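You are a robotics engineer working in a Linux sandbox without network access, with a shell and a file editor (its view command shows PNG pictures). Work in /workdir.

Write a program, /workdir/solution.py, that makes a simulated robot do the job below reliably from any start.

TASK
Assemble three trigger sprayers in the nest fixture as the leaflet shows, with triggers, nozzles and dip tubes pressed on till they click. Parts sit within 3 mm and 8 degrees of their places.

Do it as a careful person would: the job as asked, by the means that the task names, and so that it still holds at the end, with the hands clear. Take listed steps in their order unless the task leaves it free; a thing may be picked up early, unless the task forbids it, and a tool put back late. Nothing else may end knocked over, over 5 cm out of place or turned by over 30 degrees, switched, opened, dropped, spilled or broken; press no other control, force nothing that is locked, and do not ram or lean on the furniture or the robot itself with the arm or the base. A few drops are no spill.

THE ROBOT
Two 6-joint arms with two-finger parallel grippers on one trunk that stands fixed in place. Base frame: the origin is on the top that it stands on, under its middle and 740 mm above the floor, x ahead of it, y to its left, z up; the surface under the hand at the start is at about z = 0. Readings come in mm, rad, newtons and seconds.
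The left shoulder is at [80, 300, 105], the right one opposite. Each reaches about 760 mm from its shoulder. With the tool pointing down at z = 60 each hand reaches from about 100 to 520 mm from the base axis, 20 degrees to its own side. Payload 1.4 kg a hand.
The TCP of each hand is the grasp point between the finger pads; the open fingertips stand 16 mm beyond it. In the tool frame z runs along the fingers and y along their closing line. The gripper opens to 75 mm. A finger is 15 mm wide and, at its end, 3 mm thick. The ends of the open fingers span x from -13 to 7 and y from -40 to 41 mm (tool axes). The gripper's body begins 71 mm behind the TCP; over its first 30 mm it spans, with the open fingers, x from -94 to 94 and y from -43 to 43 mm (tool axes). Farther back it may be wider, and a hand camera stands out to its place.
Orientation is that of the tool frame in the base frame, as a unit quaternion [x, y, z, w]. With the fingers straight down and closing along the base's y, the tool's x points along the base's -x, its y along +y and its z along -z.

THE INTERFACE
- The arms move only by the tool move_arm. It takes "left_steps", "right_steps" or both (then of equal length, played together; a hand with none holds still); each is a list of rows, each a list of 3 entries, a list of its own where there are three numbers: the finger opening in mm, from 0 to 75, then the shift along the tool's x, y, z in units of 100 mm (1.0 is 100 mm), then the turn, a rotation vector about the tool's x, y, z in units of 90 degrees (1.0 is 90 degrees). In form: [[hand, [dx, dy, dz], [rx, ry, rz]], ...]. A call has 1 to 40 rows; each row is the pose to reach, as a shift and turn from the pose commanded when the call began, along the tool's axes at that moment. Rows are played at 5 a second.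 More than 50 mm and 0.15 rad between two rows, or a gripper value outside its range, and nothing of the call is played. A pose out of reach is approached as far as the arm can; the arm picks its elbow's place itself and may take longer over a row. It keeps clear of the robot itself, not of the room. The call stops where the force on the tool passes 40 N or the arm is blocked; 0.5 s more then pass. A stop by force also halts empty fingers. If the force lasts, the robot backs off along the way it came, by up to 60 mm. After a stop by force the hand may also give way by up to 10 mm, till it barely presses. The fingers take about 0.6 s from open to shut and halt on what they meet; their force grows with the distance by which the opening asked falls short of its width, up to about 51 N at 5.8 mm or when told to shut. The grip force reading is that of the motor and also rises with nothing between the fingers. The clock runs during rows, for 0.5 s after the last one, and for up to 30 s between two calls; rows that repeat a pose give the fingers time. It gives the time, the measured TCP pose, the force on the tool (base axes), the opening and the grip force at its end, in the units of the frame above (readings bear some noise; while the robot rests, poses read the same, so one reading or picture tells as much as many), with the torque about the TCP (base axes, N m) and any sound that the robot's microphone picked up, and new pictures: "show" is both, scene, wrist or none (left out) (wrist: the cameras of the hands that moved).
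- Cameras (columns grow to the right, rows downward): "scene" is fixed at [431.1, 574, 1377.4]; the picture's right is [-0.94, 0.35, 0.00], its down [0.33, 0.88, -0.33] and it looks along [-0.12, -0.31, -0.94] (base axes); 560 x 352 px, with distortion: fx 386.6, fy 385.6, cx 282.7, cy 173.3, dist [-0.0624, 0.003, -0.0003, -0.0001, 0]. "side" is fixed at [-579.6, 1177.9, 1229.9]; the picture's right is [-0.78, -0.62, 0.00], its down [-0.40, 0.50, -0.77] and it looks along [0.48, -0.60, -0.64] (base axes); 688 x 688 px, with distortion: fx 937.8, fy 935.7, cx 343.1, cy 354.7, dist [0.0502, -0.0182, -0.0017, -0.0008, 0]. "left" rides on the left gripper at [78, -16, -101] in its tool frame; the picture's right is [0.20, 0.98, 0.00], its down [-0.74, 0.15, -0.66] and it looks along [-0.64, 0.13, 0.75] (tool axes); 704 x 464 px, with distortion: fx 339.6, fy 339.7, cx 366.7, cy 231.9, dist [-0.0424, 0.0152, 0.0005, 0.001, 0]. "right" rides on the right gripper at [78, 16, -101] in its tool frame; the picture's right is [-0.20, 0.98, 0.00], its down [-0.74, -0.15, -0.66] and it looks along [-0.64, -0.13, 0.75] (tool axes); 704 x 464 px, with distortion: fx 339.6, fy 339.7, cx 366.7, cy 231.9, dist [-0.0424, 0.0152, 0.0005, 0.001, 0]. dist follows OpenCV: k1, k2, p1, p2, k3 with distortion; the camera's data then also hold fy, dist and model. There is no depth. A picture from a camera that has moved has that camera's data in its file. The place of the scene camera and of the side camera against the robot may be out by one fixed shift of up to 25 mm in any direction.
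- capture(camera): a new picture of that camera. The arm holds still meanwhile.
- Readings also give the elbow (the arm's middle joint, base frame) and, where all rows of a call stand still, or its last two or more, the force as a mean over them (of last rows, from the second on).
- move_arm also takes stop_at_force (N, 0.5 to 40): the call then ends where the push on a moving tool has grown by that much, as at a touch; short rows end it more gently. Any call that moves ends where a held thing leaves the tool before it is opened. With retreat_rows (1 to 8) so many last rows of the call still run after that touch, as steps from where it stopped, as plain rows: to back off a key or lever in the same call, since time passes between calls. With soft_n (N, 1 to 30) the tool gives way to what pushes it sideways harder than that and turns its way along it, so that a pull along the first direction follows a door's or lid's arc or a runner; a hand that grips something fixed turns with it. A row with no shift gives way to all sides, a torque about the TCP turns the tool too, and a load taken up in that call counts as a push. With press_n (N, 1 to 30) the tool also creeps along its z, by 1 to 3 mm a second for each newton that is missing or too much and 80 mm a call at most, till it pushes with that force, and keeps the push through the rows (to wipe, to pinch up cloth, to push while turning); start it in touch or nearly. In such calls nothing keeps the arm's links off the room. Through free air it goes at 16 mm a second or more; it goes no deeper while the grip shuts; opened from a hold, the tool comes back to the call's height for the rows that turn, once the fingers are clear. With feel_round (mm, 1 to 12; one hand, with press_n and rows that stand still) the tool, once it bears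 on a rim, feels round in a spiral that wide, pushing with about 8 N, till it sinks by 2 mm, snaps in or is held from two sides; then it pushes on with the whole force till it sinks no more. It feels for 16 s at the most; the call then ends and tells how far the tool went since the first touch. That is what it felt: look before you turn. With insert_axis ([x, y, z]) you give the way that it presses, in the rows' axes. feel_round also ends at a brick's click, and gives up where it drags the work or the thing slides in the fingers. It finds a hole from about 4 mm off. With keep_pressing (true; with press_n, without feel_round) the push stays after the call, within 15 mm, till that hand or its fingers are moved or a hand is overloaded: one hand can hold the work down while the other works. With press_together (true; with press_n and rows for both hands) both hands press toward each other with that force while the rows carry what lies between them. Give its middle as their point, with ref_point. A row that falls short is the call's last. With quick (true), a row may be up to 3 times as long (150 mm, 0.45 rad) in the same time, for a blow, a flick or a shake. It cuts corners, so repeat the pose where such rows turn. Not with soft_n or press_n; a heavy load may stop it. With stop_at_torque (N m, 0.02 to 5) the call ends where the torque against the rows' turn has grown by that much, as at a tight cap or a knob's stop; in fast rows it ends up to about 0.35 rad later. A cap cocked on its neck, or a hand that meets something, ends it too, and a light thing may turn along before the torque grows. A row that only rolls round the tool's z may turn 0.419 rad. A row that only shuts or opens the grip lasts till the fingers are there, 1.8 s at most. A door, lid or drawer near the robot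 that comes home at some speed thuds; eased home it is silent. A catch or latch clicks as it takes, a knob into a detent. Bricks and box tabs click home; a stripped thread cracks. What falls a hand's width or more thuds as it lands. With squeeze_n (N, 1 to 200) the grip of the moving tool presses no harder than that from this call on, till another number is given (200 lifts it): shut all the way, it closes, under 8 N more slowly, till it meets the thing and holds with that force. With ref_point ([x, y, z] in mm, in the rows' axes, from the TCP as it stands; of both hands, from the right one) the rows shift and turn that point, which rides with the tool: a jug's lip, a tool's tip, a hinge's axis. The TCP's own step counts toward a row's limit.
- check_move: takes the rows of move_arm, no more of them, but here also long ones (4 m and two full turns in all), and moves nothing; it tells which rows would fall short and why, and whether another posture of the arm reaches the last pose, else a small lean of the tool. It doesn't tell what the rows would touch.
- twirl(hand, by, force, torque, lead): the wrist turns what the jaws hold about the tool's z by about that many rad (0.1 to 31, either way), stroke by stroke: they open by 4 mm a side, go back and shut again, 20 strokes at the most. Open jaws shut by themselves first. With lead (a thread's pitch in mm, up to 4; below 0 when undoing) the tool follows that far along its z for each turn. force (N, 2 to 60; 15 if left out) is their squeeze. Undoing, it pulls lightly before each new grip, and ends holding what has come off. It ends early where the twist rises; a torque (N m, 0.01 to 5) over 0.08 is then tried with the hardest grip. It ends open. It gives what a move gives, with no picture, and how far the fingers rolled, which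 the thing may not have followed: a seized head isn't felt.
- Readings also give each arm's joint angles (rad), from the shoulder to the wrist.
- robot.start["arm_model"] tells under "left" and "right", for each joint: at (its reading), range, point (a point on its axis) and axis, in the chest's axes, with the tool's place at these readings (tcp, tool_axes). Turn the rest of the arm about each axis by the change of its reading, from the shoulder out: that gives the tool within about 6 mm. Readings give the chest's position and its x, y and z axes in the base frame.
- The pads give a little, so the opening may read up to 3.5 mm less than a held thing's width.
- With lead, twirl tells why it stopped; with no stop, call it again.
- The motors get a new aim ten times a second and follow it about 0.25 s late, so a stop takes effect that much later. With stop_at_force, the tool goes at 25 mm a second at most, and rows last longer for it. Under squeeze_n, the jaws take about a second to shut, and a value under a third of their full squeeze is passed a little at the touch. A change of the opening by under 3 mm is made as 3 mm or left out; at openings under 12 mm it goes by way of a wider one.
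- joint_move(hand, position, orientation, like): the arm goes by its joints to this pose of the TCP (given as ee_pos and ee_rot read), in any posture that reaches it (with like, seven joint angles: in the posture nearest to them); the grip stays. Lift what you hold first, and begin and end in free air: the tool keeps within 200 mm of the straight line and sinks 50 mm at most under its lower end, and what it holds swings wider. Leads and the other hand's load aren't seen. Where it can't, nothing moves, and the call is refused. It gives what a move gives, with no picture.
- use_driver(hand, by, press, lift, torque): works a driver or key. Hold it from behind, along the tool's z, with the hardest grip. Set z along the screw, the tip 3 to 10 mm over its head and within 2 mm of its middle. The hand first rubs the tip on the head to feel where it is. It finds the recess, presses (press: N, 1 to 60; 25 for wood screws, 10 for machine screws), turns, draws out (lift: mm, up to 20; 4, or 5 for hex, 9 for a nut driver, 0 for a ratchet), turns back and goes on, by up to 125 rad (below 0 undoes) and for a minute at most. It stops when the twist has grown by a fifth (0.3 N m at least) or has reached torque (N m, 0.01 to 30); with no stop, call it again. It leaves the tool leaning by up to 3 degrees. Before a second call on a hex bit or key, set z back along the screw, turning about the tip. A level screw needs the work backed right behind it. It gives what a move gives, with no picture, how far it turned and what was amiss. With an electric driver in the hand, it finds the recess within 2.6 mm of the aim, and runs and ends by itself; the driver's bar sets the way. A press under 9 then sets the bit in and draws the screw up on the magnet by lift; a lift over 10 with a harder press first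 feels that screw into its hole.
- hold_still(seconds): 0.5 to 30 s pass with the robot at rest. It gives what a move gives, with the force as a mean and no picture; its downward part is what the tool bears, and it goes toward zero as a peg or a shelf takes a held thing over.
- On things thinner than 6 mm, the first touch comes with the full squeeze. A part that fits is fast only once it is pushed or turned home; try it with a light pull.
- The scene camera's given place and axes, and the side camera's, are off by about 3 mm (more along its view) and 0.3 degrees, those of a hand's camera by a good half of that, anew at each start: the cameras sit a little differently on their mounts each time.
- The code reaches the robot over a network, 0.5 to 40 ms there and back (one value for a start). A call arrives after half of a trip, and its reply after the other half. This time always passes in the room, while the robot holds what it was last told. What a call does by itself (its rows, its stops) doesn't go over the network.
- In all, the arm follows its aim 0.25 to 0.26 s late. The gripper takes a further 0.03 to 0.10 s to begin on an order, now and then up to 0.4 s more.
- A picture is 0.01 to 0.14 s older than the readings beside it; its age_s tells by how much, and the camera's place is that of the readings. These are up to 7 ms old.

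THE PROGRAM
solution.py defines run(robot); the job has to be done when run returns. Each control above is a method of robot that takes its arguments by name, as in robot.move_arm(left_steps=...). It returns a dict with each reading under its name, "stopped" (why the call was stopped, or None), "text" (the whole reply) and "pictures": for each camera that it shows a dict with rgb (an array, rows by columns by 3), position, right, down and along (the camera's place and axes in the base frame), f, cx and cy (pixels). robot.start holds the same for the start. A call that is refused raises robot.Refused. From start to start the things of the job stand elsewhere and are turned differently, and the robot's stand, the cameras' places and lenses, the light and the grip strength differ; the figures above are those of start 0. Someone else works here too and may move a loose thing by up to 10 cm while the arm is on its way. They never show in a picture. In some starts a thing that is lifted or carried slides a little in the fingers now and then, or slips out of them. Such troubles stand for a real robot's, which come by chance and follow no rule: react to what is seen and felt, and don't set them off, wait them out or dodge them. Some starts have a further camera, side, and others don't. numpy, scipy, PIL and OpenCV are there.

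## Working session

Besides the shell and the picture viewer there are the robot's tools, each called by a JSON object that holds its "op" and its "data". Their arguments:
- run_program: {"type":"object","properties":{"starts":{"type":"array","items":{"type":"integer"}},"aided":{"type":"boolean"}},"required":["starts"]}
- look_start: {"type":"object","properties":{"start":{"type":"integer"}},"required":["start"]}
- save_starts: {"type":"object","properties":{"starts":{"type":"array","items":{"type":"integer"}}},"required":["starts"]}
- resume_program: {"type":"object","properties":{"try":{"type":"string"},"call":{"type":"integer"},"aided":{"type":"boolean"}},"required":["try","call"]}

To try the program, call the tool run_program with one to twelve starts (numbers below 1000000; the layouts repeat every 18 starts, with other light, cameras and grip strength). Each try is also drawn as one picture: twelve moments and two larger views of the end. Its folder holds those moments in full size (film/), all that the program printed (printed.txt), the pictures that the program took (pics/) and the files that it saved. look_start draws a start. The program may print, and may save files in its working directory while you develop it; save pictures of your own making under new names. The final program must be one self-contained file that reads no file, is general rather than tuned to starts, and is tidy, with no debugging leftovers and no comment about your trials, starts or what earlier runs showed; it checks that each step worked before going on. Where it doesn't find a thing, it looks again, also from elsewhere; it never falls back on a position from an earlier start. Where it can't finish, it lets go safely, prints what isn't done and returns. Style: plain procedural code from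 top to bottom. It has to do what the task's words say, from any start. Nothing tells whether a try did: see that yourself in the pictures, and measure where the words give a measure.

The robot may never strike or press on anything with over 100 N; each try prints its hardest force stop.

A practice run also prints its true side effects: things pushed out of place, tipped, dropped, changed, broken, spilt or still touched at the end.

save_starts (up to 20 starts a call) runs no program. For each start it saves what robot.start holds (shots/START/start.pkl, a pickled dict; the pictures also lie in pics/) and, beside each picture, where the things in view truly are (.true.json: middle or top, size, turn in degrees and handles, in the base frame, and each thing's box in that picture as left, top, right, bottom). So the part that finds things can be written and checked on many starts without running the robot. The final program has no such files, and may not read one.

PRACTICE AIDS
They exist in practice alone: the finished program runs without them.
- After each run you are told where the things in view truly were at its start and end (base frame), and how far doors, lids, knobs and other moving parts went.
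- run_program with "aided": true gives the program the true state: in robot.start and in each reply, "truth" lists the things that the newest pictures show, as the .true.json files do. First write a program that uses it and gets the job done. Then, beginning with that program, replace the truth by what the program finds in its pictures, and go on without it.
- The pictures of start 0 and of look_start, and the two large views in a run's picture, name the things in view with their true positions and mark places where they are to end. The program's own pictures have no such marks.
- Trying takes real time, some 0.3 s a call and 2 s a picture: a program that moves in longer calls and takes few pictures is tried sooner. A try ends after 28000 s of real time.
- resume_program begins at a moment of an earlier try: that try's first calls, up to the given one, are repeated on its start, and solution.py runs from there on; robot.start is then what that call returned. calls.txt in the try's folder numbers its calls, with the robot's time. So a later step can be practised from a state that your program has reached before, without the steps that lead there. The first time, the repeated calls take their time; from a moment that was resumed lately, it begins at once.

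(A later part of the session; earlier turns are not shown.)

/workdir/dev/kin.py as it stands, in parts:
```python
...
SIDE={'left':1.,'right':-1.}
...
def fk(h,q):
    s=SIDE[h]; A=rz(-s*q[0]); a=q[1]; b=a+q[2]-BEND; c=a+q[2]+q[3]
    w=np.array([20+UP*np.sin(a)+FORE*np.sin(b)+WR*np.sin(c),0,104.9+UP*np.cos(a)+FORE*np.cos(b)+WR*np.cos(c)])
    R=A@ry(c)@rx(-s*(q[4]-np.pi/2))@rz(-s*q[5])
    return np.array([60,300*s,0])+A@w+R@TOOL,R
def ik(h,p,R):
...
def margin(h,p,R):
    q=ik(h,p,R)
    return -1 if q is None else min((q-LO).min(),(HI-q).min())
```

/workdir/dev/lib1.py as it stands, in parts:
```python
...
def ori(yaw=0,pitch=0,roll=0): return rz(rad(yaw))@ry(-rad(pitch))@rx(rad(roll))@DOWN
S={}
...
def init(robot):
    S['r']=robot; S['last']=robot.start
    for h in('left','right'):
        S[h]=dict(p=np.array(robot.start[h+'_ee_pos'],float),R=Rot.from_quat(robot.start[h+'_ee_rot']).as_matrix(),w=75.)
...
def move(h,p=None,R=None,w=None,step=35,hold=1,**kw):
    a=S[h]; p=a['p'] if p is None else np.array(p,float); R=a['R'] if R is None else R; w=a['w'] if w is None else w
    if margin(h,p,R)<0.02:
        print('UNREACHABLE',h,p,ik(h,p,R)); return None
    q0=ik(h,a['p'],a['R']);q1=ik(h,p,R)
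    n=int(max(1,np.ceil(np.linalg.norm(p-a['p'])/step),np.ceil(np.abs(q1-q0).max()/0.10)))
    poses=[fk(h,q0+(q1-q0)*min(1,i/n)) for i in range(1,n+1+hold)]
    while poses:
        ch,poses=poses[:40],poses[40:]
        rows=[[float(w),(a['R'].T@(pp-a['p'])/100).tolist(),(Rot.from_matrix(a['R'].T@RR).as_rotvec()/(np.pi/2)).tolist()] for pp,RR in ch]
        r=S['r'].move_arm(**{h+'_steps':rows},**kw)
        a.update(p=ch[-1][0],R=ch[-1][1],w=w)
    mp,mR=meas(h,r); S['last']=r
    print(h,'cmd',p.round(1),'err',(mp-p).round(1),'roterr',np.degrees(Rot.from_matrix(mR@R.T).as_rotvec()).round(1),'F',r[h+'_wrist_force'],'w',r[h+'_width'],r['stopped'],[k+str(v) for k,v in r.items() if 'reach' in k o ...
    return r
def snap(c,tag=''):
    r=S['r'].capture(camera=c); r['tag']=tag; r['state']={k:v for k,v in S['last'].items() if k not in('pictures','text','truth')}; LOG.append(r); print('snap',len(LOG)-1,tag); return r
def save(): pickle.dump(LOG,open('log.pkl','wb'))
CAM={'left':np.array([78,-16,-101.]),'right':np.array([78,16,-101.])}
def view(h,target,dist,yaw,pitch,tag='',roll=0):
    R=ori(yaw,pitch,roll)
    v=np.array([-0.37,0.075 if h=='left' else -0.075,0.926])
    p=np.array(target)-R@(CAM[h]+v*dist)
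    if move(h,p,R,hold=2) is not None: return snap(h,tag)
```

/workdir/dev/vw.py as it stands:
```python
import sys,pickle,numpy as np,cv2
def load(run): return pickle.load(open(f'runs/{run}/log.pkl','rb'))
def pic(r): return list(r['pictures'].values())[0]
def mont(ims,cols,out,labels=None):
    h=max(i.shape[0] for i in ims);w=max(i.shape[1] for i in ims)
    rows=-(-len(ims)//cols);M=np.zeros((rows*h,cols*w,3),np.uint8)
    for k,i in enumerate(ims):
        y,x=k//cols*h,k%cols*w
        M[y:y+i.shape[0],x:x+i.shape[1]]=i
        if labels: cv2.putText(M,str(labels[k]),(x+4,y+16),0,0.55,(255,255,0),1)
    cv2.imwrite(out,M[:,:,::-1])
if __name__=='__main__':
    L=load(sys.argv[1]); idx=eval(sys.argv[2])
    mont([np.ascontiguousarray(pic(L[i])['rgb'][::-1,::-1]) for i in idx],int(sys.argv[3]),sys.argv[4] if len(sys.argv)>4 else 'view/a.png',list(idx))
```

```bash
cd /workdir; ls runs; python3 - <<'E'
import pickle,numpy as np,glob
np.set_printoptions(linewidth=200,suppress=True,precision=1)
J=pickle.load(open(sorted(glob.glob('runs/*_start0/j.pkl'))[-1],'rb'))
for j in J[:52]: print(j['tag'],j['t'],((j['cmd']-j['qr'])*1000).round().astype(int),j['p'])
E
```

```text
002_start1
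003_start0
004_start0
005_start0
005_start19
go 2.2 [  5  -4   1 -13  14  16] [376.7, 200.8, 128.4]
hold 3.2 [ 3 -4  1 -8 11  8] [378.2, 200.0, 128.6]
hold 4.2 [ 3 -4  1 -8 11  8] [378.2, 200.0, 128.7]
hold 5.7 [ 3 -4  1 -8 11  8] [378.1, 200.0, 128.7]
hold 9.3 [ 3 -4  1 -8 11  8] [378.1, 200.0, 128.8]
hold 19.8 [ 3 -2 -1 -8 11  8] [378.1, 200.0, 129.0]
step 20.5 [ 3  0  1 -3 11  8] [377.2, 199.3, 128.1]
step 21.2 [ 2  4  0  1 14  9] [376.2, 198.6, 126.5]
step 21.9 [ 3  1  0  4 14 11] [374.8, 198.0, 123.5]
step 22.7 [ 0  3  3  6  8 10] [373.7, 197.2, 122.1]
step 23.4 [ 0  7 -6 10  6 10] [371.2, 197.7, 119.5]
step 24.1 [ 1  6 -2 11  7 13] [369.9, 197.5, 117.4]
step 24.8 [ 1  9 -5 11  9 11] [367.3, 197.1, 115.2]
step 25.6 [ 0  0 -1  6 10 12] [365.2, 196.7, 111.9]
step 26.3 [ 4  3  2  7 12 14] [363.9, 197.3, 110.8]
step 27.0 [ 4  7 -3 11 16 15] [361.5, 197.0, 108.2]
step 27.7 [ 2 -1  0  2 10  9] [362.3, 197.4, 109.1]
step 28.6 [-2 -3 -4 -1  6  5] [362.6, 197.6, 109.6]
step 29.4 [-1 -4 -3 -5  4  3] [364.2, 198.4, 112.3]
step 30.1 [-1 -4 -2 -9  0 -1] [365.9, 198.9, 114.7]
step 30.9 [ -2  -6   1 -11  -2  -5] [368.1, 198.9, 116.9]
step 31.6 [ -4  -5  -3 -11  -6  -8] [369.2, 199.4, 118.7]
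step 32.3 [  1  -2  -3 -10  -7  -6] [372.0, 200.8, 121.5]
step 33.1 [ 0 -1 -5 -7 -6 -7] [373.5, 201.4, 123.4]
step 33.8 [ 0  0 -6 -6 -6 -7] [376.3, 201.5, 126.5]
step 34.5 [-1 -4 -5 -7 -7 -8] [378.3, 201.6, 127.7]
step 35.2 [ 2  0 -1 -3 -3 -4] [377.8, 200.5, 127.5]
step 35.9 [2 4 0 1 0 0] [376.6, 200.1, 126.1]
step 36.7 [4 1 4 5 4 4] [376.2, 199.4, 124.3]
step 37.4 [ 5  5 -3  9  8  8] [374.2, 199.3, 121.9]
step 38.1 [ 2  6 -2 12  8  7] [372.3, 197.7, 120.1]
step 38.8 [1 1 2 7 9 7] [369.7, 197.6, 117.1]
step 39.5 [1 3 2 8 9 8] [368.0, 197.1, 115.4]
step 40.3 [ 5  4  3  8 11 10] [366.4, 197.9, 113.3]
step 41.0 [ 4  4  0  9 14  9] [363.6, 197.3, 110.9]
step 41.7 [ 1  5 -1 11 11  9] [361.7, 196.2, 108.8]
hold 42.7 [ 1  5 -1  9  6  8] [361.4, 197.4, 108.4]
hold 46.2 [ 1  5 -1  9  6  8] [361.3, 197.4, 108.1]
rand 47.2 [  3  -8   0 -11  15  12] [379.1, 189.0, 124.0]
hold 48.7 [ 1 -6  0 -8 13  8] [379.5, 188.5, 124.6]
rand 49.6 [  1   3   5  13  10 -16] [353.2, 203.0, 102.3]
rand 50.5 [  2  -7   6 -18  11  12] [357.1, 193.1, 115.2]
rand 51.5 [-3  4 -8 -4 -9  8] [379.9, 201.8, 121.2]
rand 52.4 [ 2  2  0 13 -9  9] [340.7, 206.5, 100.5]
rand 53.3 [  2   1  -1 -11  -7  -8] [359.8, 195.4, 120.2]
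hold 54.8 [ 2  3 -1 -7 -5 -6] [360.5, 194.6, 120.3]
rand 55.7 [  0   5   3 -10  -5  -5] [351.1, 204.5, 87.9]
rand 56.7 [  4  -2  -6  13 -11  11] [353.1, 195.5, 113.0]
rand 57.6 [  0   3   3 -13  16 -10] [361.4, 216.6, 92.5]
rand 58.5 [  1  -2  -8  13 -15  -6] [356.5, 204.2, 116.7]
rand 59.4 [-1 -1  0 -9 -4 14] [364.9, 196.4, 126.1]
hold 61.0 [-1 -1  0 -9 -4  9] [365.3, 196.0, 126.2]
```

```bash
cd /workdir && cat >> dev/kin.py <<'E'
def jac(h,q):
    p,R=fk(h,q); J=np.zeros((6,6))
    for i in range(6):
        d=np.zeros(6); d[i]=1e-5; p2,R2=fk(h,q+d); W=R2@R.T
        J[:3,i]=(p2-p)/1e-5; J[3:,i]=np.array([W[2,1],W[0,2],W[1,0]])/1e-5
    return J
E
python3 - <<'E'
import sys; sys.path.insert(0,'dev')
from kin import *
import pickle,numpy as np,glob
np.set_printoptions(linewidth=200,suppress=True,precision=2)
for f in sorted(glob.glob('runs/005*/j.pkl')):
    J=pickle.load(open(f,'rb'))
    E=np.array([j['cmd']-j['qr'] for j in J])
    T=np.array([jac('left',j['qr']).T@np.r_[np.array(j['F'])/1000,j['T']] for j in J])
    for i in range(6):
        c=np.polyfit(E[:,i],-T[:,i],1); print(i,c,np.std(np.polyval(c,E[:,i])+T[:,i]).round(3),end=' | ')
    print()
    D=np.array([j['q']-j['qr'] for j in J])*1000; print('ik-read',D.mean(0),D.std(0))
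    print([ (E[k]*1000).round().astype(int).tolist() for k,j in enumerate(J) if j['tag']=='hold'])
E
```

```text
0 [25.17 -0.01] 0.177 | 1 [26.67  0.01] 0.208 | 2 [14.55  0.03] 0.414 | 3 [-5.38  0.02] 0.3 | 4 [-0.02 -0.01] 0.098 | 5 [2.81 0.  ] 0.035 | 
ik-read [ 0.16 -0.11 -0.35  0.33 -0.    0.37] [0.8  1.06 1.46 1.13 0.96 0.96]
[[3, -4, 1, -8, 11, 8], [3, -4, 1, -8, 11, 8], [3, -4, 1, -8, 11, 8], [3, -4, 1, -8, 11, 8], [3, -2, -1, -8, 11, 8], [1, 5, -1, 9, 6, 8], [1, 5, -1, 9, 6, 8], [1, -6, 0, -8, 13, 8], [2, 3, -1, -7, -5, -6], [-1, -1, 0, -9, -4, 9], [4, 2, 1, -3, 12, 7], [0, -7, 4, 1, -6, 10], [-1, -6, 2, -9, -6, 0]]
0 [7.33 0.01] 0.168 | 1 [16.68  0.02] 0.246 | 2 [-3.69  0.01] 0.505 | 3 [-10.01  -0.  ] 0.33 | 4 [ 1.24 -0.01] 0.09 | 5 [2.79 0.01] 0.034 | 
ik-read [ 0.17 -0.02 -0.47  0.51  0.13 -0.01] [0.78 1.04 1.09 1.14 0.94 1.01]
[[-1, 1, -5, -7, 7, 6], [-1, 1, -5, -7, 7, 6], [-1, 1, -5, -7, 7, 6], [-1, 3, -6, -7, 7, 6], [-1, 3, -6, -7, 7, 6], [1, -2, 6, 4, 7, 6], [1, -2, 6, 4, 7, 6], [3, -8, 7, -16, 10, 8], [-1, -3, 1, -9, -5, -10], [1, -3, 3, -11, -1, 11], [2, 2, -4, 6, 12, 9], [-2, -7, 6, 5, -8, 4], [-3, -2, -1, -6, -10, -2]]
```

```bash
cd /workdir && cat dev/kin.py dev/lib1.py > solution.py; cat >> solution.py <<'E'
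PTS=np.array([[x,y,z] for x in(-94,94) for y in(-43,43) for z in(-71,-110)]+[[0,40,16],[0,-40,16],[-130,0,-166],[-90,0,-260]])
def free(p,R):
    W=p+PTS@R.T
    return W[:,2].min()>85 and np.all(W[:,0]<500+0.5*W[:,2])
def run(robot):
    init(robot)
    rng=np.random.default_rng(1)
    for h,N in(('left',30),('right',12)):
        home=[300,250*SIDE[h],200]
        move(h,home,ori(0,20))
        n=0
        while n<N:
            if h=='left': R=ori(rng.uniform(-130,80),rng.uniform(-15,50),rng.uniform(-30,30)); d=rng.uniform(180,360)
            else: R=ori(rng.uniform(-30,150),rng.uniform(0,60),rng.uniform(-35,35)); d=rng.uniform(200,450)
            v=np.array([-0.37,0.075*SIDE[h],0.926])
            p=np.array([420,150,20])+rng.uniform(-1,1,3)*[15,40,0]-R@(CAM[h]+v*d)
            if margin(h,p,R)<0.06: continue
            q0=ik(h,S[h]['p'],S[h]['R']);q1=ik(h,p,R)
            if not all(free(*fk(h,q0+(q1-q0)*t)) for t in np.linspace(0,1,12)): continue
            move(h,p,R,hold=1); S['last']=robot.hold_still(seconds=0.5); snap(h,'fix'); n+=1
        move(h,home,ori(0,20))
    move('left',[300,130,150],ori(0,0),w=20)
    for k,(tz,pit,d) in enumerate([(150,60,210),(260,65,330)]):
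        view('right',[320,130,tz],d,90,pit,'grip')
    move('left',[300,130,150],ori(80,0),w=20)
    for k,(tz,pit,d) in enumerate([(260,65,350),(150,60,250)]):
        view('right',[300,130,tz],d,80,pit,'grip')
    save()
E
sed -i 's/^    print(h,.cmd.*$/    if r["stopped"] or [k for k in r if "reach" in k]: print(r["text"])/; s/; print(.snap.,len(LOG)-1,tag)//' solution.py
```

```text
(no output)
```

{"op": "run_program", "data": {"starts": [0,18,36]}}

```text
start 0: the program crashed; ended at 104 s after 80 calls; force stops 0; side effects: none; picture: runs/006_start0/film.png
truly, at the start (base frame, mm): sprayer body middle [438.0, 565.0, 35.0], turned 78.0 degrees; pump piston middle [153.0, 13.0, 10.0], turned 55.0 degrees; sprayer body middle [196.0, 475.0, 32.0], turned -29.0 degrees; pump piston middle [197.0, -158.0, 10.0], turned 154.0 degrees; sprayer body middle [521.0, 382.0, 35.0], turned -60.0 degrees; pump piston middle [208.0, -277.0, 10.0], turned 22.0 degrees; blue trigger middle [309.0, -120.0, 15.0], turned -128.0 degrees; blue nozzle middle [313.0, -41.0, 8.0], turned -167.0 degrees; dip tube middle [285.0, 384.0, 20.0], turned -90.0 degrees; blue trigger middle [167.0, -233.0, 7.0], turned 168.0 degrees; blue nozzle middle [271.0, 90.0, 8.0], turned 3.0 degrees; dip tube middle [285.0, 336.0, 20.0], turned -90.0 degrees; blue trigger middle [144.0, -36.0, 7.0], turned -158.0 degrees; blue nozzle middle [335.0, 102.0, 8.0], turned 151.0 degrees; dip tube middle [285.0, 288.0, 20.0], turned -90.0 degrees; leaflet middle [611.0, 116.0, 133.0], turned -94.0 degrees
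truly, at the end (base frame, mm): sprayer body middle [438.0, 565.0, 35.0], turned 78.0 degrees; pump piston middle [153.0, 13.0, 10.0], turned 55.0 degrees; sprayer body middle [196.0, 475.0, 32.0], turned -29.0 degrees; pump piston middle [197.0, -158.0, 10.0], turned 154.0 degrees; sprayer body middle [521.0, 382.0, 35.0], turned -60.0 degrees; pump piston middle [208.0, -277.0, 10.0], turned 22.0 degrees; blue trigger middle [309.0, -120.0, 15.0], turned -128.0 degrees; blue nozzle middle [313.0, -41.0, 8.0], turned -167.0 degrees; dip tube middle [285.0, 384.0, 20.0], turned -90.0 degrees; blue trigger middle [167.0, -233.0, 7.0], turned 168.0 degrees; blue nozzle middle [271.0, 90.0, 8.0], turned 3.0 degrees; dip tube middle [285.0, 336.0, 20.0], turned -90.0 degrees; blue trigger middle [144.0, -36.0, 7.0], turned -158.0 degrees; blue nozzle middle [335.0, 102.0, 8.0], turned 151.0 degrees; dip tube middle [285.0, 288.0, 20.0], turned -90.0 degrees; leaflet middle [611.0, 116.0, 133.0], turned -94.0 degrees
Traceback (most recent call last):
  File "solution.py", line 87, in run
    move(h,p,R,hold=1); S['last']=robot.hold_still(seconds=0.5); snap(h,'fix'); n+=1
    ~~~~^^^^^^^^^^^^^^
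  File "solution.py", line 54, in move
    r=S['r'].move_arm(**{h+'_steps':rows},**kw)
Refused: row 1 steps farther than a row can; nothing moved

start 18: the program crashed; ended at 104 s after 80 calls; force stops 0; side effects: none; picture: runs/006_start18/film.png
truly, at the start (base frame, mm): sprayer body middle [438.0, 565.0, 35.0], turned 78.0 degrees; pump piston middle [153.0, 13.0, 10.0], turned 55.0 degrees; sprayer body middle [196.0, 475.0, 32.0], turned -29.0 degrees; pump piston middle [197.0, -158.0, 10.0], turned 154.0 degrees; sprayer body middle [521.0, 382.0, 35.0], turned -60.0 degrees; pump piston middle [208.0, -277.0, 10.0], turned 22.0 degrees; blue trigger middle [309.0, -120.0, 15.0], turned -128.0 degrees; blue nozzle middle [313.0, -41.0, 8.0], turned -167.0 degrees; dip tube middle [285.0, 384.0, 20.0], turned -90.0 degrees; blue trigger middle [167.0, -233.0, 7.0], turned 168.0 degrees; blue nozzle middle [271.0, 90.0, 8.0], turned 3.0 degrees; dip tube middle [285.0, 336.0, 20.0], turned -90.0 degrees; blue trigger middle [144.0, -36.0, 7.0], turned -158.0 degrees; blue nozzle middle [335.0, 102.0, 8.0], turned 151.0 degrees; dip tube middle [285.0, 288.0, 20.0], turned -90.0 degrees; leaflet middle [611.0, 116.0, 133.0], turned -94.0 degrees
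truly, at the end (base frame, mm): sprayer body middle [438.0, 565.0, 35.0], turned 78.0 degrees; pump piston middle [153.0, 13.0, 10.0], turned 55.0 degrees; sprayer body middle [196.0, 475.0, 32.0], turned -29.0 degrees; pump piston middle [197.0, -158.0, 10.0], turned 154.0 degrees; sprayer body middle [521.0, 382.0, 35.0], turned -60.0 degrees; pump piston middle [208.0, -277.0, 10.0], turned 22.0 degrees; blue trigger middle [309.0, -120.0, 15.0], turned -128.0 degrees; blue nozzle middle [313.0, -41.0, 8.0], turned -167.0 degrees; dip tube middle [285.0, 384.0, 20.0], turned -90.0 degrees; blue trigger middle [167.0, -233.0, 7.0], turned 168.0 degrees; blue nozzle middle [271.0, 90.0, 8.0], turned 3.0 degrees; dip tube middle [285.0, 336.0, 20.0], turned -90.0 degrees; blue trigger middle [144.0, -36.0, 7.0], turned -158.0 degrees; blue nozzle middle [335.0, 102.0, 8.0], turned 151.0 degrees; dip tube middle [285.0, 288.0, 20.0], turned -90.0 degrees; leaflet middle [611.0, 116.0, 133.0], turned -94.0 degrees
Traceback (most recent call last):
  File "solution.py", line 87, in run
    move(h,p,R,hold=1); S['last']=robot.hold_still(seconds=0.5); snap(h,'fix'); n+=1
    ~~~~^^^^^^^^^^^^^^
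  File "solution.py", line 54, in move
    r=S['r'].move_arm(**{h+'_steps':rows},**kw)
Refused: row 1 steps farther than a row can; nothing moved

start 36: the program crashed; ended at 103 s after 80 calls; force stops 0; side effects: none; picture: runs/006_start36/film.png
truly, at the start (base frame, mm): sprayer body middle [438.0, 565.0, 35.0], turned 78.0 degrees; pump piston middle [153.0, 13.0, 10.0], turned 55.0 degrees; sprayer body middle [196.0, 475.0, 32.0], turned -29.0 degrees; pump piston middle [197.0, -158.0, 10.0], turned 154.0 degrees; sprayer body middle [521.0, 382.0, 35.0], turned -60.0 degrees; pump piston middle [208.0, -277.0, 10.0], turned 22.0 degrees; blue trigger middle [309.0, -120.0, 15.0], turned -128.0 degrees; blue nozzle middle [313.0, -41.0, 8.0], turned -167.0 degrees; dip tube middle [285.0, 384.0, 20.0], turned -90.0 degrees; blue trigger middle [167.0, -233.0, 7.0], turned 168.0 degrees; blue nozzle middle [271.0, 90.0, 8.0], turned 3.0 degrees; dip tube middle [285.0, 336.0, 20.0], turned -90.0 degrees; blue trigger middle [144.0, -36.0, 7.0], turned -158.0 degrees; blue nozzle middle [335.0, 102.0, 8.0], turned 151.0 degrees; dip tube middle [285.0, 288.0, 20.0], turned -90.0 degrees; leaflet middle [611.0, 116.0, 133.0], turned -94.0 degrees
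truly, at the end (base frame, mm): sprayer body middle [438.0, 565.0, 35.0], turned 78.0 degrees; pump piston middle [153.0, 13.0, 10.0], turned 55.0 degrees; sprayer body middle [196.0, 475.0, 32.0], turned -29.0 degrees; pump piston middle [197.0, -158.0, 10.0], turned 154.0 degrees; sprayer body middle [521.0, 382.0, 35.0], turned -60.0 degrees; pump piston middle [208.0, -277.0, 10.0], turned 22.0 degrees; blue trigger middle [309.0, -120.0, 15.0], turned -128.0 degrees; blue nozzle middle [313.0, -41.0, 8.0], turned -167.0 degrees; dip tube middle [285.0, 384.0, 20.0], turned -90.0 degrees; blue trigger middle [167.0, -233.0, 7.0], turned 168.0 degrees; blue nozzle middle [271.0, 90.0, 8.0], turned 3.0 degrees; dip tube middle [285.0, 336.0, 20.0], turned -90.0 degrees; blue trigger middle [144.0, -36.0, 7.0], turned -158.0 degrees; blue nozzle middle [335.0, 102.0, 8.0], turned 151.0 degrees; dip tube middle [285.0, 288.0, 20.0], turned -90.0 degrees; leaflet middle [611.0, 116.0, 133.0], turned -94.0 degrees
Traceback (most recent call last):
  File "solution.py", line 87, in run
    move(h,p,R,hold=1); S['last']=robot.hold_still(seconds=0.5); snap(h,'fix'); n+=1
    ~~~~^^^^^^^^^^^^^^
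  File "solution.py", line 54, in move
    r=S['r'].move_arm(**{h+'_steps':rows},**kw)
Refused: row 1 steps farther than a row can; nothing moved
```

```bash
cd /workdir; python3 dev/vw.py 006_start18 "[42,43,44,45]" 2
```

```text
Traceback (most recent call last):
  File "/workdir/dev/vw.py", line 13, in <module>
    L=load(sys.argv[1]); idx=eval(sys.argv[2])
  File "/workdir/dev/vw.py", line 2, in load
    def load(run): return pickle.load(open(f'runs/{run}/log.pkl','rb'))
                                      ~~~~^^^^^^^^^^^^^^^^^^^^^^^^^^^^
FileNotFoundError: [Errno 2] No such file or directory: 'runs/006_start18/log.pkl'
```

View /workdir/view/a.png

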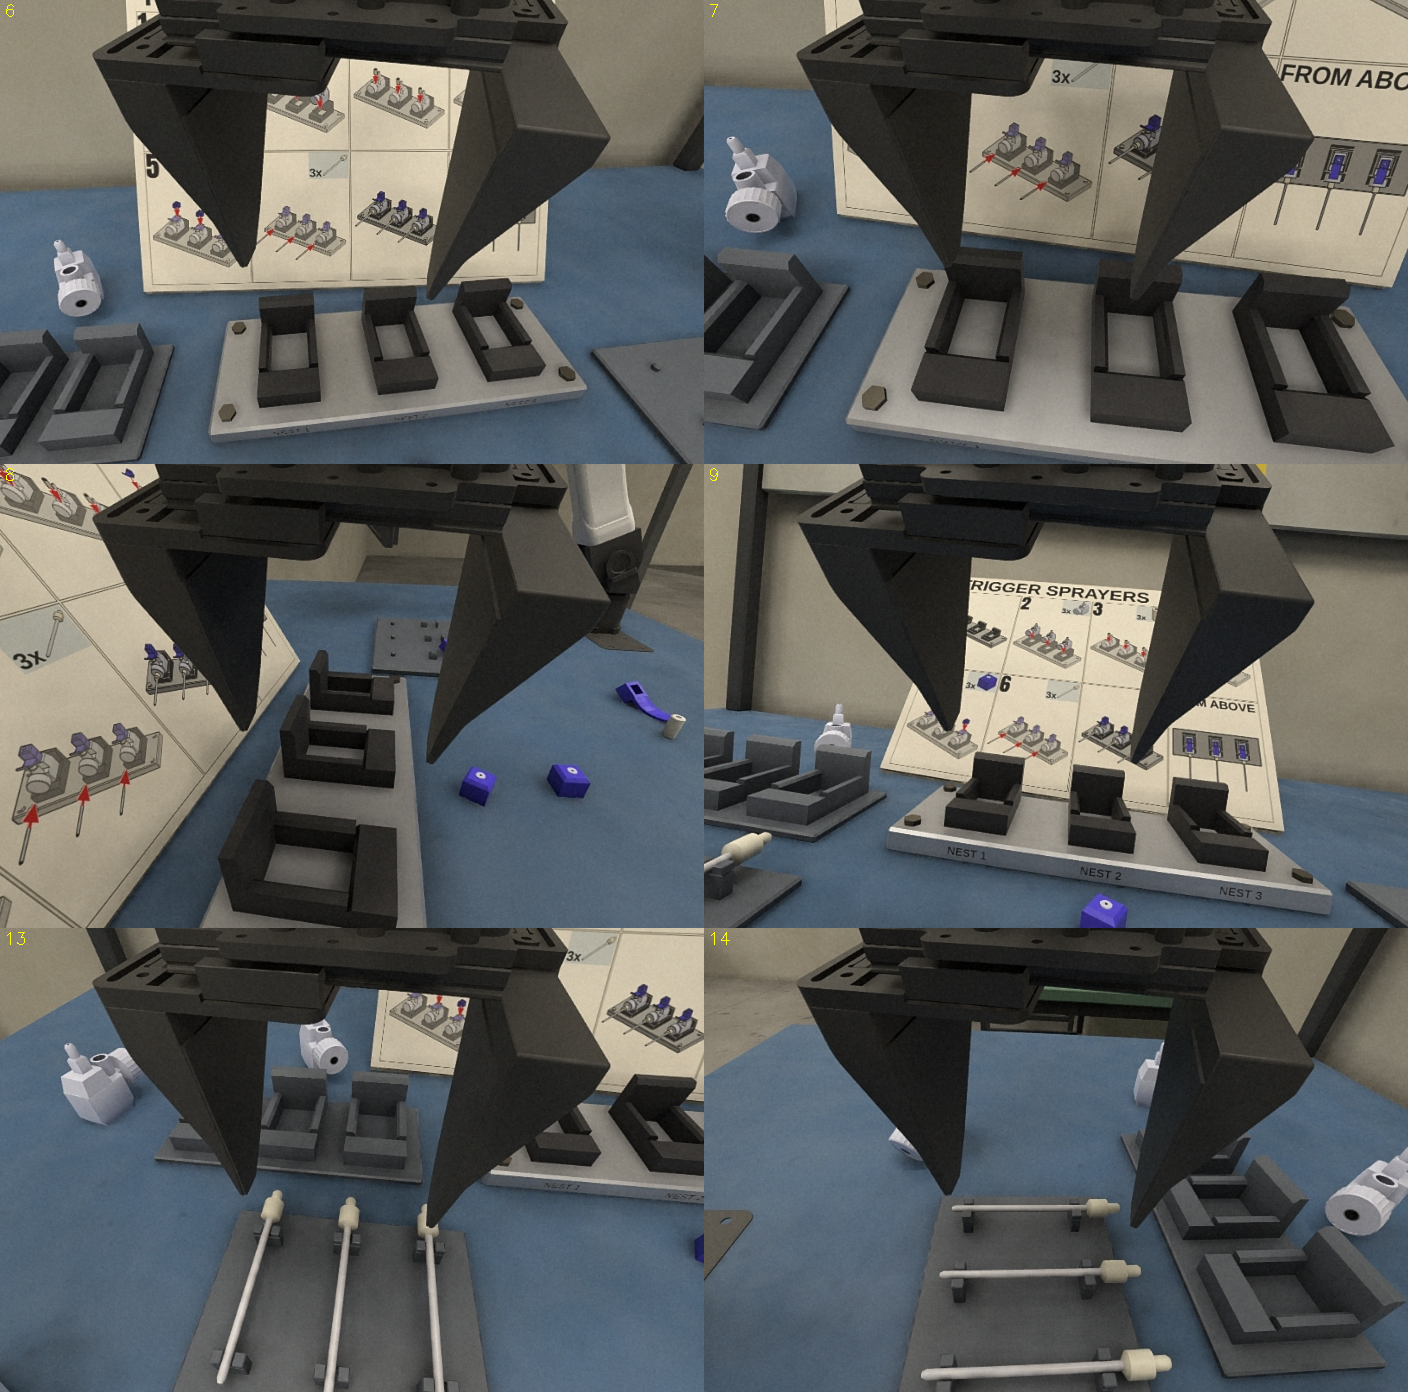

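```bash
cd /workdir && python3 - <<'E'
for f in ('solution.py','dev/lib1.py'):
    s=open(f).read()
    s=s.replace("    poses=[fk(h,q0+(q1-q0)*min(1,i/n)) for i in range(1,n+1+hold)]\n    while poses:","""    while True:
        poses=[fk(h,q0+(q1-q0)*min(1,i/n)) for i in range(0,n+1+hold)]
        if all(np.linalg.norm(u[0]-v[0])<47 and Rot.from_matrix(u[1].T@v[1]).magnitude()<0.14 for u,v in zip(poses,poses[1:])): break
        n+=1
    poses=poses[1:]
    while poses:""")
    open(f,'w').write(s)
E
sed -i 's/^    print(h,.cmd.*$/    if r["stopped"] or [k for k in r if "reach" in k]: print(r["text"])/; s/; print(.snap.,len(LOG)-1,tag)//' dev/lib1.py
```

```text
(no output)
```

{"op": "run_program", "data": {"starts": [54,18], "aided": true}}

```text
start 54: the program ran to its end; ended at 185 s after 140 calls; force stops 0; side effects: none; picture: runs/007_start54/film.png
truly, at the start (base frame, mm): sprayer body middle [438.0, 565.0, 35.0], turned 78.0 degrees; pump piston middle [153.0, 13.0, 10.0], turned 55.0 degrees; sprayer body middle [196.0, 475.0, 32.0], turned -29.0 degrees; pump piston middle [197.0, -158.0, 10.0], turned 154.0 degrees; sprayer body middle [521.0, 382.0, 35.0], turned -60.0 degrees; blue trigger middle [309.0, -120.0, 15.0], turned -128.0 degrees; blue nozzle middle [313.0, -41.0, 8.0], turned -167.0 degrees; dip tube middle [285.0, 384.0, 20.0], turned -90.0 degrees; blue trigger middle [167.0, -233.0, 7.0], turned 168.0 degrees; blue nozzle middle [271.0, 90.0, 8.0], turned 3.0 degrees; dip tube middle [285.0, 336.0, 20.0], turned -90.0 degrees; blue trigger middle [144.0, -36.0, 7.0], turned -158.0 degrees; blue nozzle middle [335.0, 102.0, 8.0], turned 151.0 degrees; dip tube middle [285.0, 288.0, 20.0], turned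 -90.0 degrees; leaflet middle [611.0, 116.0, 133.0], turned -94.0 degrees
truly, at the end (base frame, mm): sprayer body middle [438.0, 565.0, 35.0], turned 78.0 degrees; pump piston middle [153.0, 13.0, 10.0], turned 55.0 degrees; sprayer body middle [196.0, 475.0, 32.0], turned -29.0 degrees; pump piston middle [197.0, -158.0, 10.0], turned 154.0 degrees; sprayer body middle [521.0, 382.0, 35.0], turned -60.0 degrees; blue trigger middle [309.0, -120.0, 15.0], turned -128.0 degrees; blue nozzle middle [313.0, -41.0, 8.0], turned -167.0 degrees; dip tube middle [285.0, 384.0, 20.0], turned -90.0 degrees; blue trigger middle [167.0, -233.0, 7.0], turned 168.0 degrees; blue nozzle middle [271.0, 90.0, 8.0], turned 3.0 degrees; dip tube middle [285.0, 336.0, 20.0], turned -90.0 degrees; blue trigger middle [144.0, -36.0, 7.0], turned -158.0 degrees; blue nozzle middle [335.0, 102.0, 8.0], turned 151.0 degrees; dip tube middle [285.0, 288.0, 20.0], turned -90.0 degrees; leaflet middle [611.0, 116.0, 133.0], turned -94.0 degrees
t: 126.9
left_ee_pos: [299.5, 250.2, 199.8]
left_ee_rot: [0.003, 0.984, -0.004, 0.176]
left_wrist_force: [0.5, 0.8, -0.2]
left_ft_torque: [-0.03, -0.05, -0.04]
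left_width: 75.0
left_finger_force: 0.1
left_joint angles: [0.215, -0.216, 0.0, 1.714, 1.295, 1.635, 0.195]
left_elbow: [23.9, 307.9, 363.1]
right_ee_pos: [278.2, 118.3, 118.0]
right_ee_rot: [-0.204, 0.905, -0.056, 0.37]
right_wrist_force: [-0.5, -3.6, -1.1]
right_ft_torque: [0.03, 0.03, 0.02]
right_width: 75.0
right_finger_force: 0.1
right_joint angles: [1.272, 0.613, 0.0, 1.14, 1.054, 2.274, 0.705]
right_elbow: [110.0, -136.1, 321.3]
right hand out of reach, approached as far as the arm can: row 9 (row 9: the arm would meet the other arm; short by 3.0 mm and 0.017 rad)
right joints allow a turn about the tool's z of: [1.222, 0.0]
chest position: [0.0, 0.0, 105.1]
chest axes: [[1.0, 0.0, 0.0], [0.0, 1.0, 0.0], [0.0, 0.0, 1.0]]

start 18: the program ran to its end; ended at 185 s after 140 calls; force stops 0; side effects: none; picture: runs/007_start18/film.png
truly, at the start (base frame, mm): sprayer body middle [438.0, 565.0, 35.0], turned 78.0 degrees; pump piston middle [153.0, 13.0, 10.0], turned 55.0 degrees; sprayer body middle [196.0, 475.0, 32.0], turned -29.0 degrees; pump piston middle [197.0, -158.0, 10.0], turned 154.0 degrees; sprayer body middle [521.0, 382.0, 35.0], turned -60.0 degrees; pump piston middle [208.0, -277.0, 10.0], turned 22.0 degrees; blue trigger middle [309.0, -120.0, 15.0], turned -128.0 degrees; blue nozzle middle [313.0, -41.0, 8.0], turned -167.0 degrees; dip tube middle [285.0, 384.0, 20.0], turned -90.0 degrees; blue trigger middle [167.0, -233.0, 7.0], turned 168.0 degrees; blue nozzle middle [271.0, 90.0, 8.0], turned 3.0 degrees; dip tube middle [285.0, 336.0, 20.0], turned -90.0 degrees; blue trigger middle [144.0, -36.0, 7.0], turned -158.0 degrees; blue nozzle middle [335.0, 102.0, 8.0], turned 151.0 degrees; dip tube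 middle [285.0, 288.0, 20.0], turned -90.0 degrees; leaflet middle [611.0, 116.0, 133.0], turned -94.0 degrees
truly, at the end (base frame, mm): sprayer body middle [438.0, 565.0, 35.0], turned 78.0 degrees; pump piston middle [153.0, 13.0, 10.0], turned 55.0 degrees; sprayer body middle [196.0, 475.0, 32.0], turned -29.0 degrees; pump piston middle [197.0, -158.0, 10.0], turned 154.0 degrees; sprayer body middle [521.0, 382.0, 35.0], turned -60.0 degrees; pump piston middle [208.0, -277.0, 10.0], turned 22.0 degrees; blue trigger middle [309.0, -120.0, 15.0], turned -128.0 degrees; blue nozzle middle [313.0, -41.0, 8.0], turned -167.0 degrees; dip tube middle [285.0, 384.0, 20.0], turned -90.0 degrees; blue trigger middle [167.0, -233.0, 7.0], turned 168.0 degrees; dip tube middle [285.0, 336.0, 20.0], turned -90.0 degrees; blue trigger middle [144.0, -36.0, 7.0], turned -158.0 degrees; blue nozzle middle [335.0, 102.0, 8.0], turned 151.0 degrees; dip tube middle [285.0, 288.0, 20.0], turned -90.0 degrees; leaflet middle [611.0, 116.0, 133.0], turned -94.0 degrees
t: 126.5
left_ee_pos: [301.9, 248.8, 199.2]
left_ee_rot: [0.003, 0.985, -0.004, 0.174]
left_wrist_force: [0.1, -0.7, -1.0]
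left_ft_torque: [-0.02, -0.03, -0.02]
left_width: 75.0
left_finger_force: 0.1
left_joint angles: [0.218, -0.204, 0.0, 1.707, 1.295, 1.635, 0.201]
left_elbow: [27.1, 307.0, 364.0]
right_ee_pos: [279.9, 117.3, 117.5]
right_ee_rot: [-0.208, 0.904, -0.059, 0.368]
right_wrist_force: [-1.2, -4.2, -1.3]
right_ft_torque: [0.01, -0.01, 0.0]
right_width: 75.0
right_finger_force: 0.0
right_joint angles: [1.269, 0.614, 0.0, 1.136, 1.058, 2.271, 0.695]
right_elbow: [110.9, -135.9, 321.0]
right hand out of reach, approached as far as the arm can: row 9 (row 9: the arm would meet the other arm; short by 4.0 mm and 0.035 rad)
right joints allow a turn about the tool's z of: [1.222, 0.0]
chest position: [-0.0, 0.1, 104.9]
chest axes: [[1.0, 0.0, 0.0], [0.0, 1.0, 0.0], [0.0, 0.0, 1.0]]
```

```bash
cd /workdir; python3 dev/vw.py 007_start18 "[-4,-3,-2,-1]" 2 view/c.png
```

```text
(no output)
```

View /workdir/view/c.png

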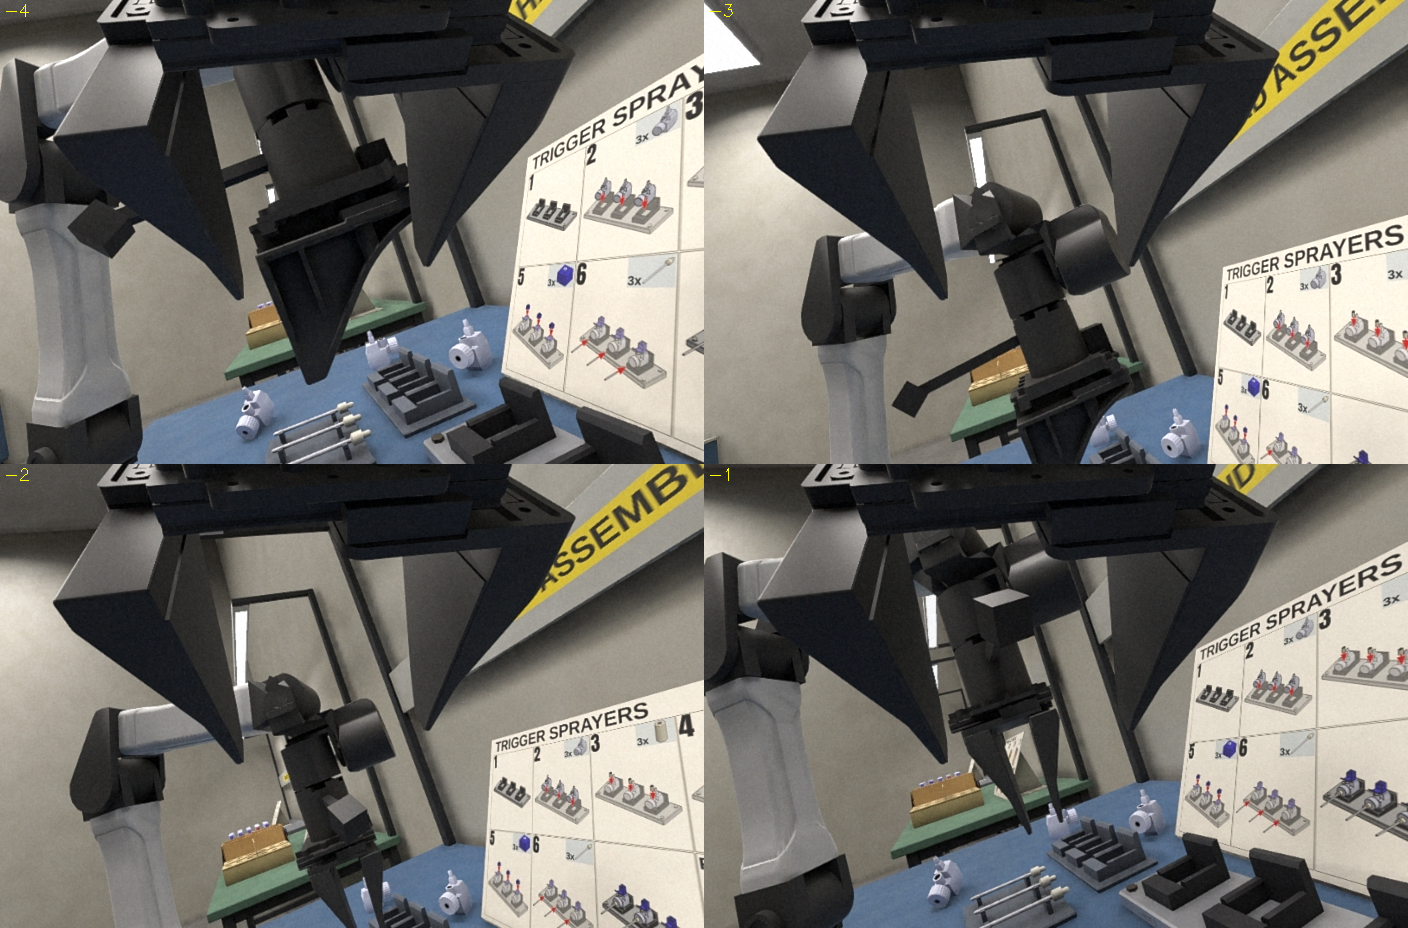

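```bash
cd /workdir
cat > dev/vis.py <<'E'
import numpy as np, cv2
from scipy.spatial import ConvexHull
from scipy.spatial.transform import Rotation as Rot

def pose(R=np.eye(3),p=(0,0,0)):
    T=np.eye(4); T[:3,:3]=R; T[:3,3]=p; return T
def inv(T): return pose(T[:3,:3].T,-T[:3,:3].T@T[:3,3])
def apply(T,P): return np.asarray(P,float)@T[:3,:3].T+T[:3,3]
def expm(v): return cv2.Rodrigues(np.asarray(v,float))[0]
def logm(R): return Rot.from_matrix(R).as_rotvec()
def unit(v): return v/np.maximum(np.linalg.norm(v,axis=-1,keepdims=True),1e-9)

def rect(x0,x1,y0,y1,z): return [(x0,y0,z),(x1,y0,z),(x1,y1,z),(x0,y1,z)]
def box(x0,x1,y0,y1,z0,z1): return rect(x0,x1,y0,y1,z0)+rect(x0,x1,y0,y1,z1)
def ring(x,y,z,r,axis='z',n=24,phase=0.):
    a=np.arange(n)*2*np.pi/n+phase
    return [(x+c,y+s,z) if axis=='z' else (x,y+c,z+s) for c,s in zip(r*np.cos(a),r*np.sin(a))]

def planes_of(points):
    eq=ConvexHull(points).equations
    return eq[np.unique(eq.round(3)+0.,axis=0,return_index=True)[1]]
def inside(planes,P): return (P@planes[:,:3].T+planes[:,3]).max(1)<0

def shape(solids,marks=(),step=1.5):
    """Edge samples of a union of convex solids, and of outlines drawn on them."""
    solids=[np.array(s,float) for s in solids]
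    planes=[planes_of(s) for s in solids]
    V=np.vstack(solids+[np.array(m[0],float) for m in marks])
    E=[];base=0
    for k,s in enumerate(solids):
        h=ConvexHull(s)
        for i,(tri,nb) in enumerate(zip(h.simplices,h.neighbors)):
            for c,j in enumerate(nb):
                n1,n2=h.equations[i,:3],h.equations[j,:3]
                if j>i and n1@n2<0.9995:
                    E.append((base+tri[c-1],base+tri[c-2],n1,n2,n1@n2<0.94,k))
        base+=len(s)
    for loop,n in marks:
        E+=[(base+i,base+(i+1)%len(loop),n,n,True,-1) for i in range(len(loop))]; base+=len(loop)
    rows=[]
    for a,b,n1,n2,sharp,k in E:
        m=max(1,round(np.linalg.norm(V[b]-V[a])/step))
        rows+=[(a,b,(i+.5)/m,*n1,*n2,sharp,k) for i in range(m)]
    r=np.array(rows,float); a,b=r[:,0].astype(int),r[:,1].astype(int); f=r[:,2:3]
    P=V[a]*(1-f)+V[b]*f; T=unit(V[b]-V[a]); N1,N2=r[:,3:6],r[:,6:9]; own=r[:,10]
    def filled(Q): return np.any([inside(pl,Q)&(own!=k) for k,pl in enumerate(planes)],0)
    keep=~(filled(P+0.1*N1-0.02*N2)&filled(P+0.1*N2-0.02*N1))
    for A,B in((N1,N2),(N2,N1)):
        on=P+0.3*unit(B-A*(A*B).sum(1,keepdims=True))
        keep&=~(filled(on-0.05*A)&~filled(on+0.05*A))
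    keep|=own<0
    return dict(solids=solids,planes=planes,V=V,P=P[keep],T=T[keep],N1=N1[keep],N2=N2[keep],sharp=r[keep,9]>0,own=own[keep],a=a[keep],b=b[keep],f=f[keep])

def hidden(planes,eye,P,shrink=0.15):
    out=np.zeros(len(P),bool); D=P-eye
    for pl in planes:
        num=-(pl[:,:3]@eye+pl[:,3]+shrink); den=D@pl[:,:3].T
        den[np.abs(den)<1e-9]=1e-9
        t=num/den
        enter=np.where(den<0,t,0).max(1); leave=np.where(den>0,t,1).min(1)
        out|=enter<np.minimum(leave,1)
    return out

def picture(raw):
    img=cv2.GaussianBlur(raw['rgb'].astype(np.float32),(0,0),0.7)
    gx=cv2.Scharr(img,cv2.CV_32F,1,0,scale=1/32); gy=cv2.Scharr(img,cv2.CV_32F,0,1,scale=1/32)
    u,_,vt=np.linalg.svd(np.array([raw['right'],raw['down'],raw['along']],float).T)
    return dict(rgb=raw['rgb'],gx=gx,gy=gy,f=np.array([raw['f'],raw.get('fy',raw['f'])]),c=np.array([raw['cx'],raw['cy']]),dist=np.array(raw.get('dist',np.zeros(5)),float),read=pose(u@vt,raw['position']),T=pose(u@vt,raw['position']),noise=float(np.median(np.linalg.norm(gx,axis=2))))
def project(pic,X):
    z=np.maximum(X[:,2],1.); x,y=np.clip(X[:,0]/z,-1.6,1.6),np.clip(X[:,1]/z,-1.6,1.6); k1,k2,p1,p2,k3=pic['dist']
    r=x*x+y*y; g=1+r*(k1+r*(k2+r*k3))
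    return np.c_[x*g+2*p1*x*y+p2*(r+2*x*x),y*g+p1*(r+2*y*y)+2*p2*x*y]*pic['f']+pic['c']
def rays(pic,uv):
    K=np.array([[pic['f'][0],0,pic['c'][0]],[0,pic['f'][1],pic['c'][1]],[0,0,1]])
    n=cv2.undistortPoints(np.asarray(uv,float).reshape(-1,1,2),K,pic['dist']).reshape(-1,2)
    return np.c_[n,np.ones(len(n))]
def on_plane(pic,uv,z):
    d=rays(pic,uv)@pic['T'][:3,:3].T; e=pic['T'][:3,3]
    return e+d*((z-e[2])/d[:,2:3])
def sample(img,uv):
    uv=uv.astype(np.float32)
    return cv2.remap(img,uv[...,0],uv[...,1],cv2.INTER_CUBIC,borderMode=cv2.BORDER_REPLICATE)

def seen(pic,sh,M,others=()):
    """Indices of the samples that show; M is the shape's pose in the camera's frame."""
    eye=inv(M)[:3,3]; v=unit(eye-sh['P']); a,b=(v*sh['N1']).sum(1),(v*sh['N2']).sum(1)
    idx=np.flatnonzero((a*b<0)|(sh['sharp']&(np.minimum(a,b)>0.12)))
    X=apply(M,sh['P'][idx]); uv=project(pic,X); h,w=pic['rgb'].shape[:2]
    ok=(X[:,2]>20)&(uv[:,0]>3)&(uv[:,0]<w-4)&(uv[:,1]>3)&(uv[:,1]<h-4)
    if 'mask' in pic:
        ij=uv[ok].round().astype(int); ok[ok]=~pic['mask'][ij[:,1],ij[:,0]]
    idx=idx[ok]
    idx=idx[~hidden(sh['planes'],eye,sh['P'][idx])]
    for o,Mo in others:
        B=inv(Mo); idx=idx[~hidden(o['planes'],B[:3,3],apply(B@M,sh['P'][idx]))]
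    return idx
def search(pic,sh,M,idx,reach):
    """Edges of the picture across each sample: pixel, normal, offsets and strengths of the best few."""
    uv=project(pic,apply(M,sh['P'][idx])); t=unit(project(pic,apply(M,sh['P'][idx]+0.2*sh['T'][idx]))-uv)
    n=np.c_[-t[:,1],t[:,0]]; s=np.arange(-reach-.5,reach+.6,0.5)
    at=uv[:,None]+s[None,:,None]*n[:,None]
    gx,gy=sample(pic['gx'],at),sample(pic['gy'],at)
    g=np.linalg.norm(gx*n[:,0,None,None]+gy*n[:,1,None,None],axis=2); cross=np.linalg.norm(gx*t[:,0,None,None]+gy*t[:,1,None,None],axis=2)
    l,m,r=g[:,:-2],g[:,1:-1],g[:,2:]
    power=np.where((m>=l)&(m>r)&(cross[:,1:-1]<0.5*m),m,0)
    off=s[1:-1]+0.25*(l-r)/np.minimum(l-2*m+r,-1e-6)
    best=np.argsort(-power,1)[:,:3]
    power=np.take_along_axis(power,best,1); off=np.take_along_axis(off,best,1)
    power=np.where(power>np.maximum(2.2*pic['noise'],0.3*power[:,:1]),power,0)
    return uv,n,np.where(power>0,off,1e3),power**2/(power**2+(7*pic['noise'])**2)
def nearest(e,uv):
    uv0,n,off,wt=e
    r=((uv-uv0)*n).sum(1)[:,None]-off; k=np.abs(r).argmin(1); i=np.arange(len(k))
    return r[i,k],wt[i,k]
def pixel_slope(pic,X,n):
    a=n*pic['f']/X[:,2:3]
    return np.c_[a,-(a*X[:,:2]).sum(1)/X[:,2]]
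E
cat > dev/dv.py <<'E'
import sys,pickle,json,glob; sys.path.insert(0,'/workdir/dev')
from vis import *; from kin import *; from vw import load,mont
np.set_printoptions(linewidth=200,suppress=True,precision=2)
def pics(run):
    out=[]
    for r in load(run):
        h,raw=list(r['pictures'].items())[0]; p=picture(raw); p['h']=h; p['tag']=r['tag']; p['state']=r.get('state'); p['run']=run; p['truth']=r.get('truth'); out.append(p)
    return out
def ortho(p,x0,x1,y0,y1,z,s):
    xs=np.arange(x1,x0,-1/s); ys=np.arange(y1,y0,-1/s); Y,X=np.meshgrid(ys,xs)
    uv=project(p,apply(inv(p['T']),np.c_[X.ravel(),Y.ravel(),np.full(X.size,z)])).reshape(*X.shape,2)
    im=sample(p['rgb'],uv).copy()
    for x in range(int(x0)//20*20+20,int(x1),20): cv2.putText(im,'-%d'%x,(0,int((x1-x)*s)+4),0,0.35,(255,255,0),1)
    for y in range(int(y0)//20*20+20,int(y1),20): cv2.putText(im,'|%d'%y,(int((y1-y)*s)-1,10),0,0.35,(255,255,0),1)
    return im
def overlay(p,items,size=500,pad=15,gamma=1.0,crop=None,dots=True,others=True):
    U=[]
    for sh,T in items:
        M=inv(p['T'])@T; idx=seen(p,sh,M,[(o,inv(p['T'])@To) for o,To in items if To is not T] if others else []); U.append(project(p,apply(M,sh['P'][idx])))
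    A=np.vstack(U if crop is None else [U[k] for k in crop])
    if not len(A): return np.zeros((50,50,3),np.uint8)
    lo,hi=A.min(0)-pad,A.max(0)+pad; s=size/(hi-lo).max()
    W=np.array([[-s,0,s*hi[0]],[0,-s,s*hi[1]]])
    im=cv2.warpAffine(p['rgb'],W,tuple(((hi-lo)*s).astype(int)),flags=cv2.INTER_CUBIC)
    im=((im/255.)**gamma*255).astype(np.uint8)
    if dots:
      for k,u in enumerate(U):
        for x,y in (hi-u)*s: cv2.circle(im,(int(x*16),int(y*16)),10,[(255,0,0),(0,255,0),(255,255,0),(255,0,255)][k%4],-1,cv2.LINE_AA,4)
    return im
E
python3 - <<'E'
import sys; sys.path.insert(0,'dev')
from dv import *
P=pics('007_start18')
for h in('left','right'):
    A=np.array([p['rgb'].max(2) for p in P if p['h']==h]).astype(float)
    B=np.array([p['rgb'][...,2].astype(float)-p['rgb'][...,0] for p in P if p['h']==h])
    m=(np.percentile(A,70,axis=0)<100)&(np.percentile(B,85,axis=0)<22)
    m=cv2.morphologyEx(m.astype(np.uint8),cv2.MORPH_OPEN,np.ones((3,3)))
    n,l,st,_=cv2.connectedComponentsWithStats(m); m=(l==1+st[1:,4].argmax()).astype(np.uint8)
    m=cv2.dilate(cv2.morphologyEx(m,cv2.MORPH_CLOSE,np.ones((31,31))),np.ones((13,13)))
    np.save(f'dev/mask_{h}.npy',m>0)
ims=[cv2.resize(p['rgb'][::-1,::-1],(282,186),interpolation=cv2.INTER_AREA) for p in P[:28]]+[cv2.resize(np.dstack([np.load(f'dev/mask_{h}.npy').astype(np.uint8)*255]*3)[::-1,::-1],(282,186)) for h in('left','right')]
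mont(ims,5,'view/a.png',list(range(30)))
E
```

```text
(no output)
```

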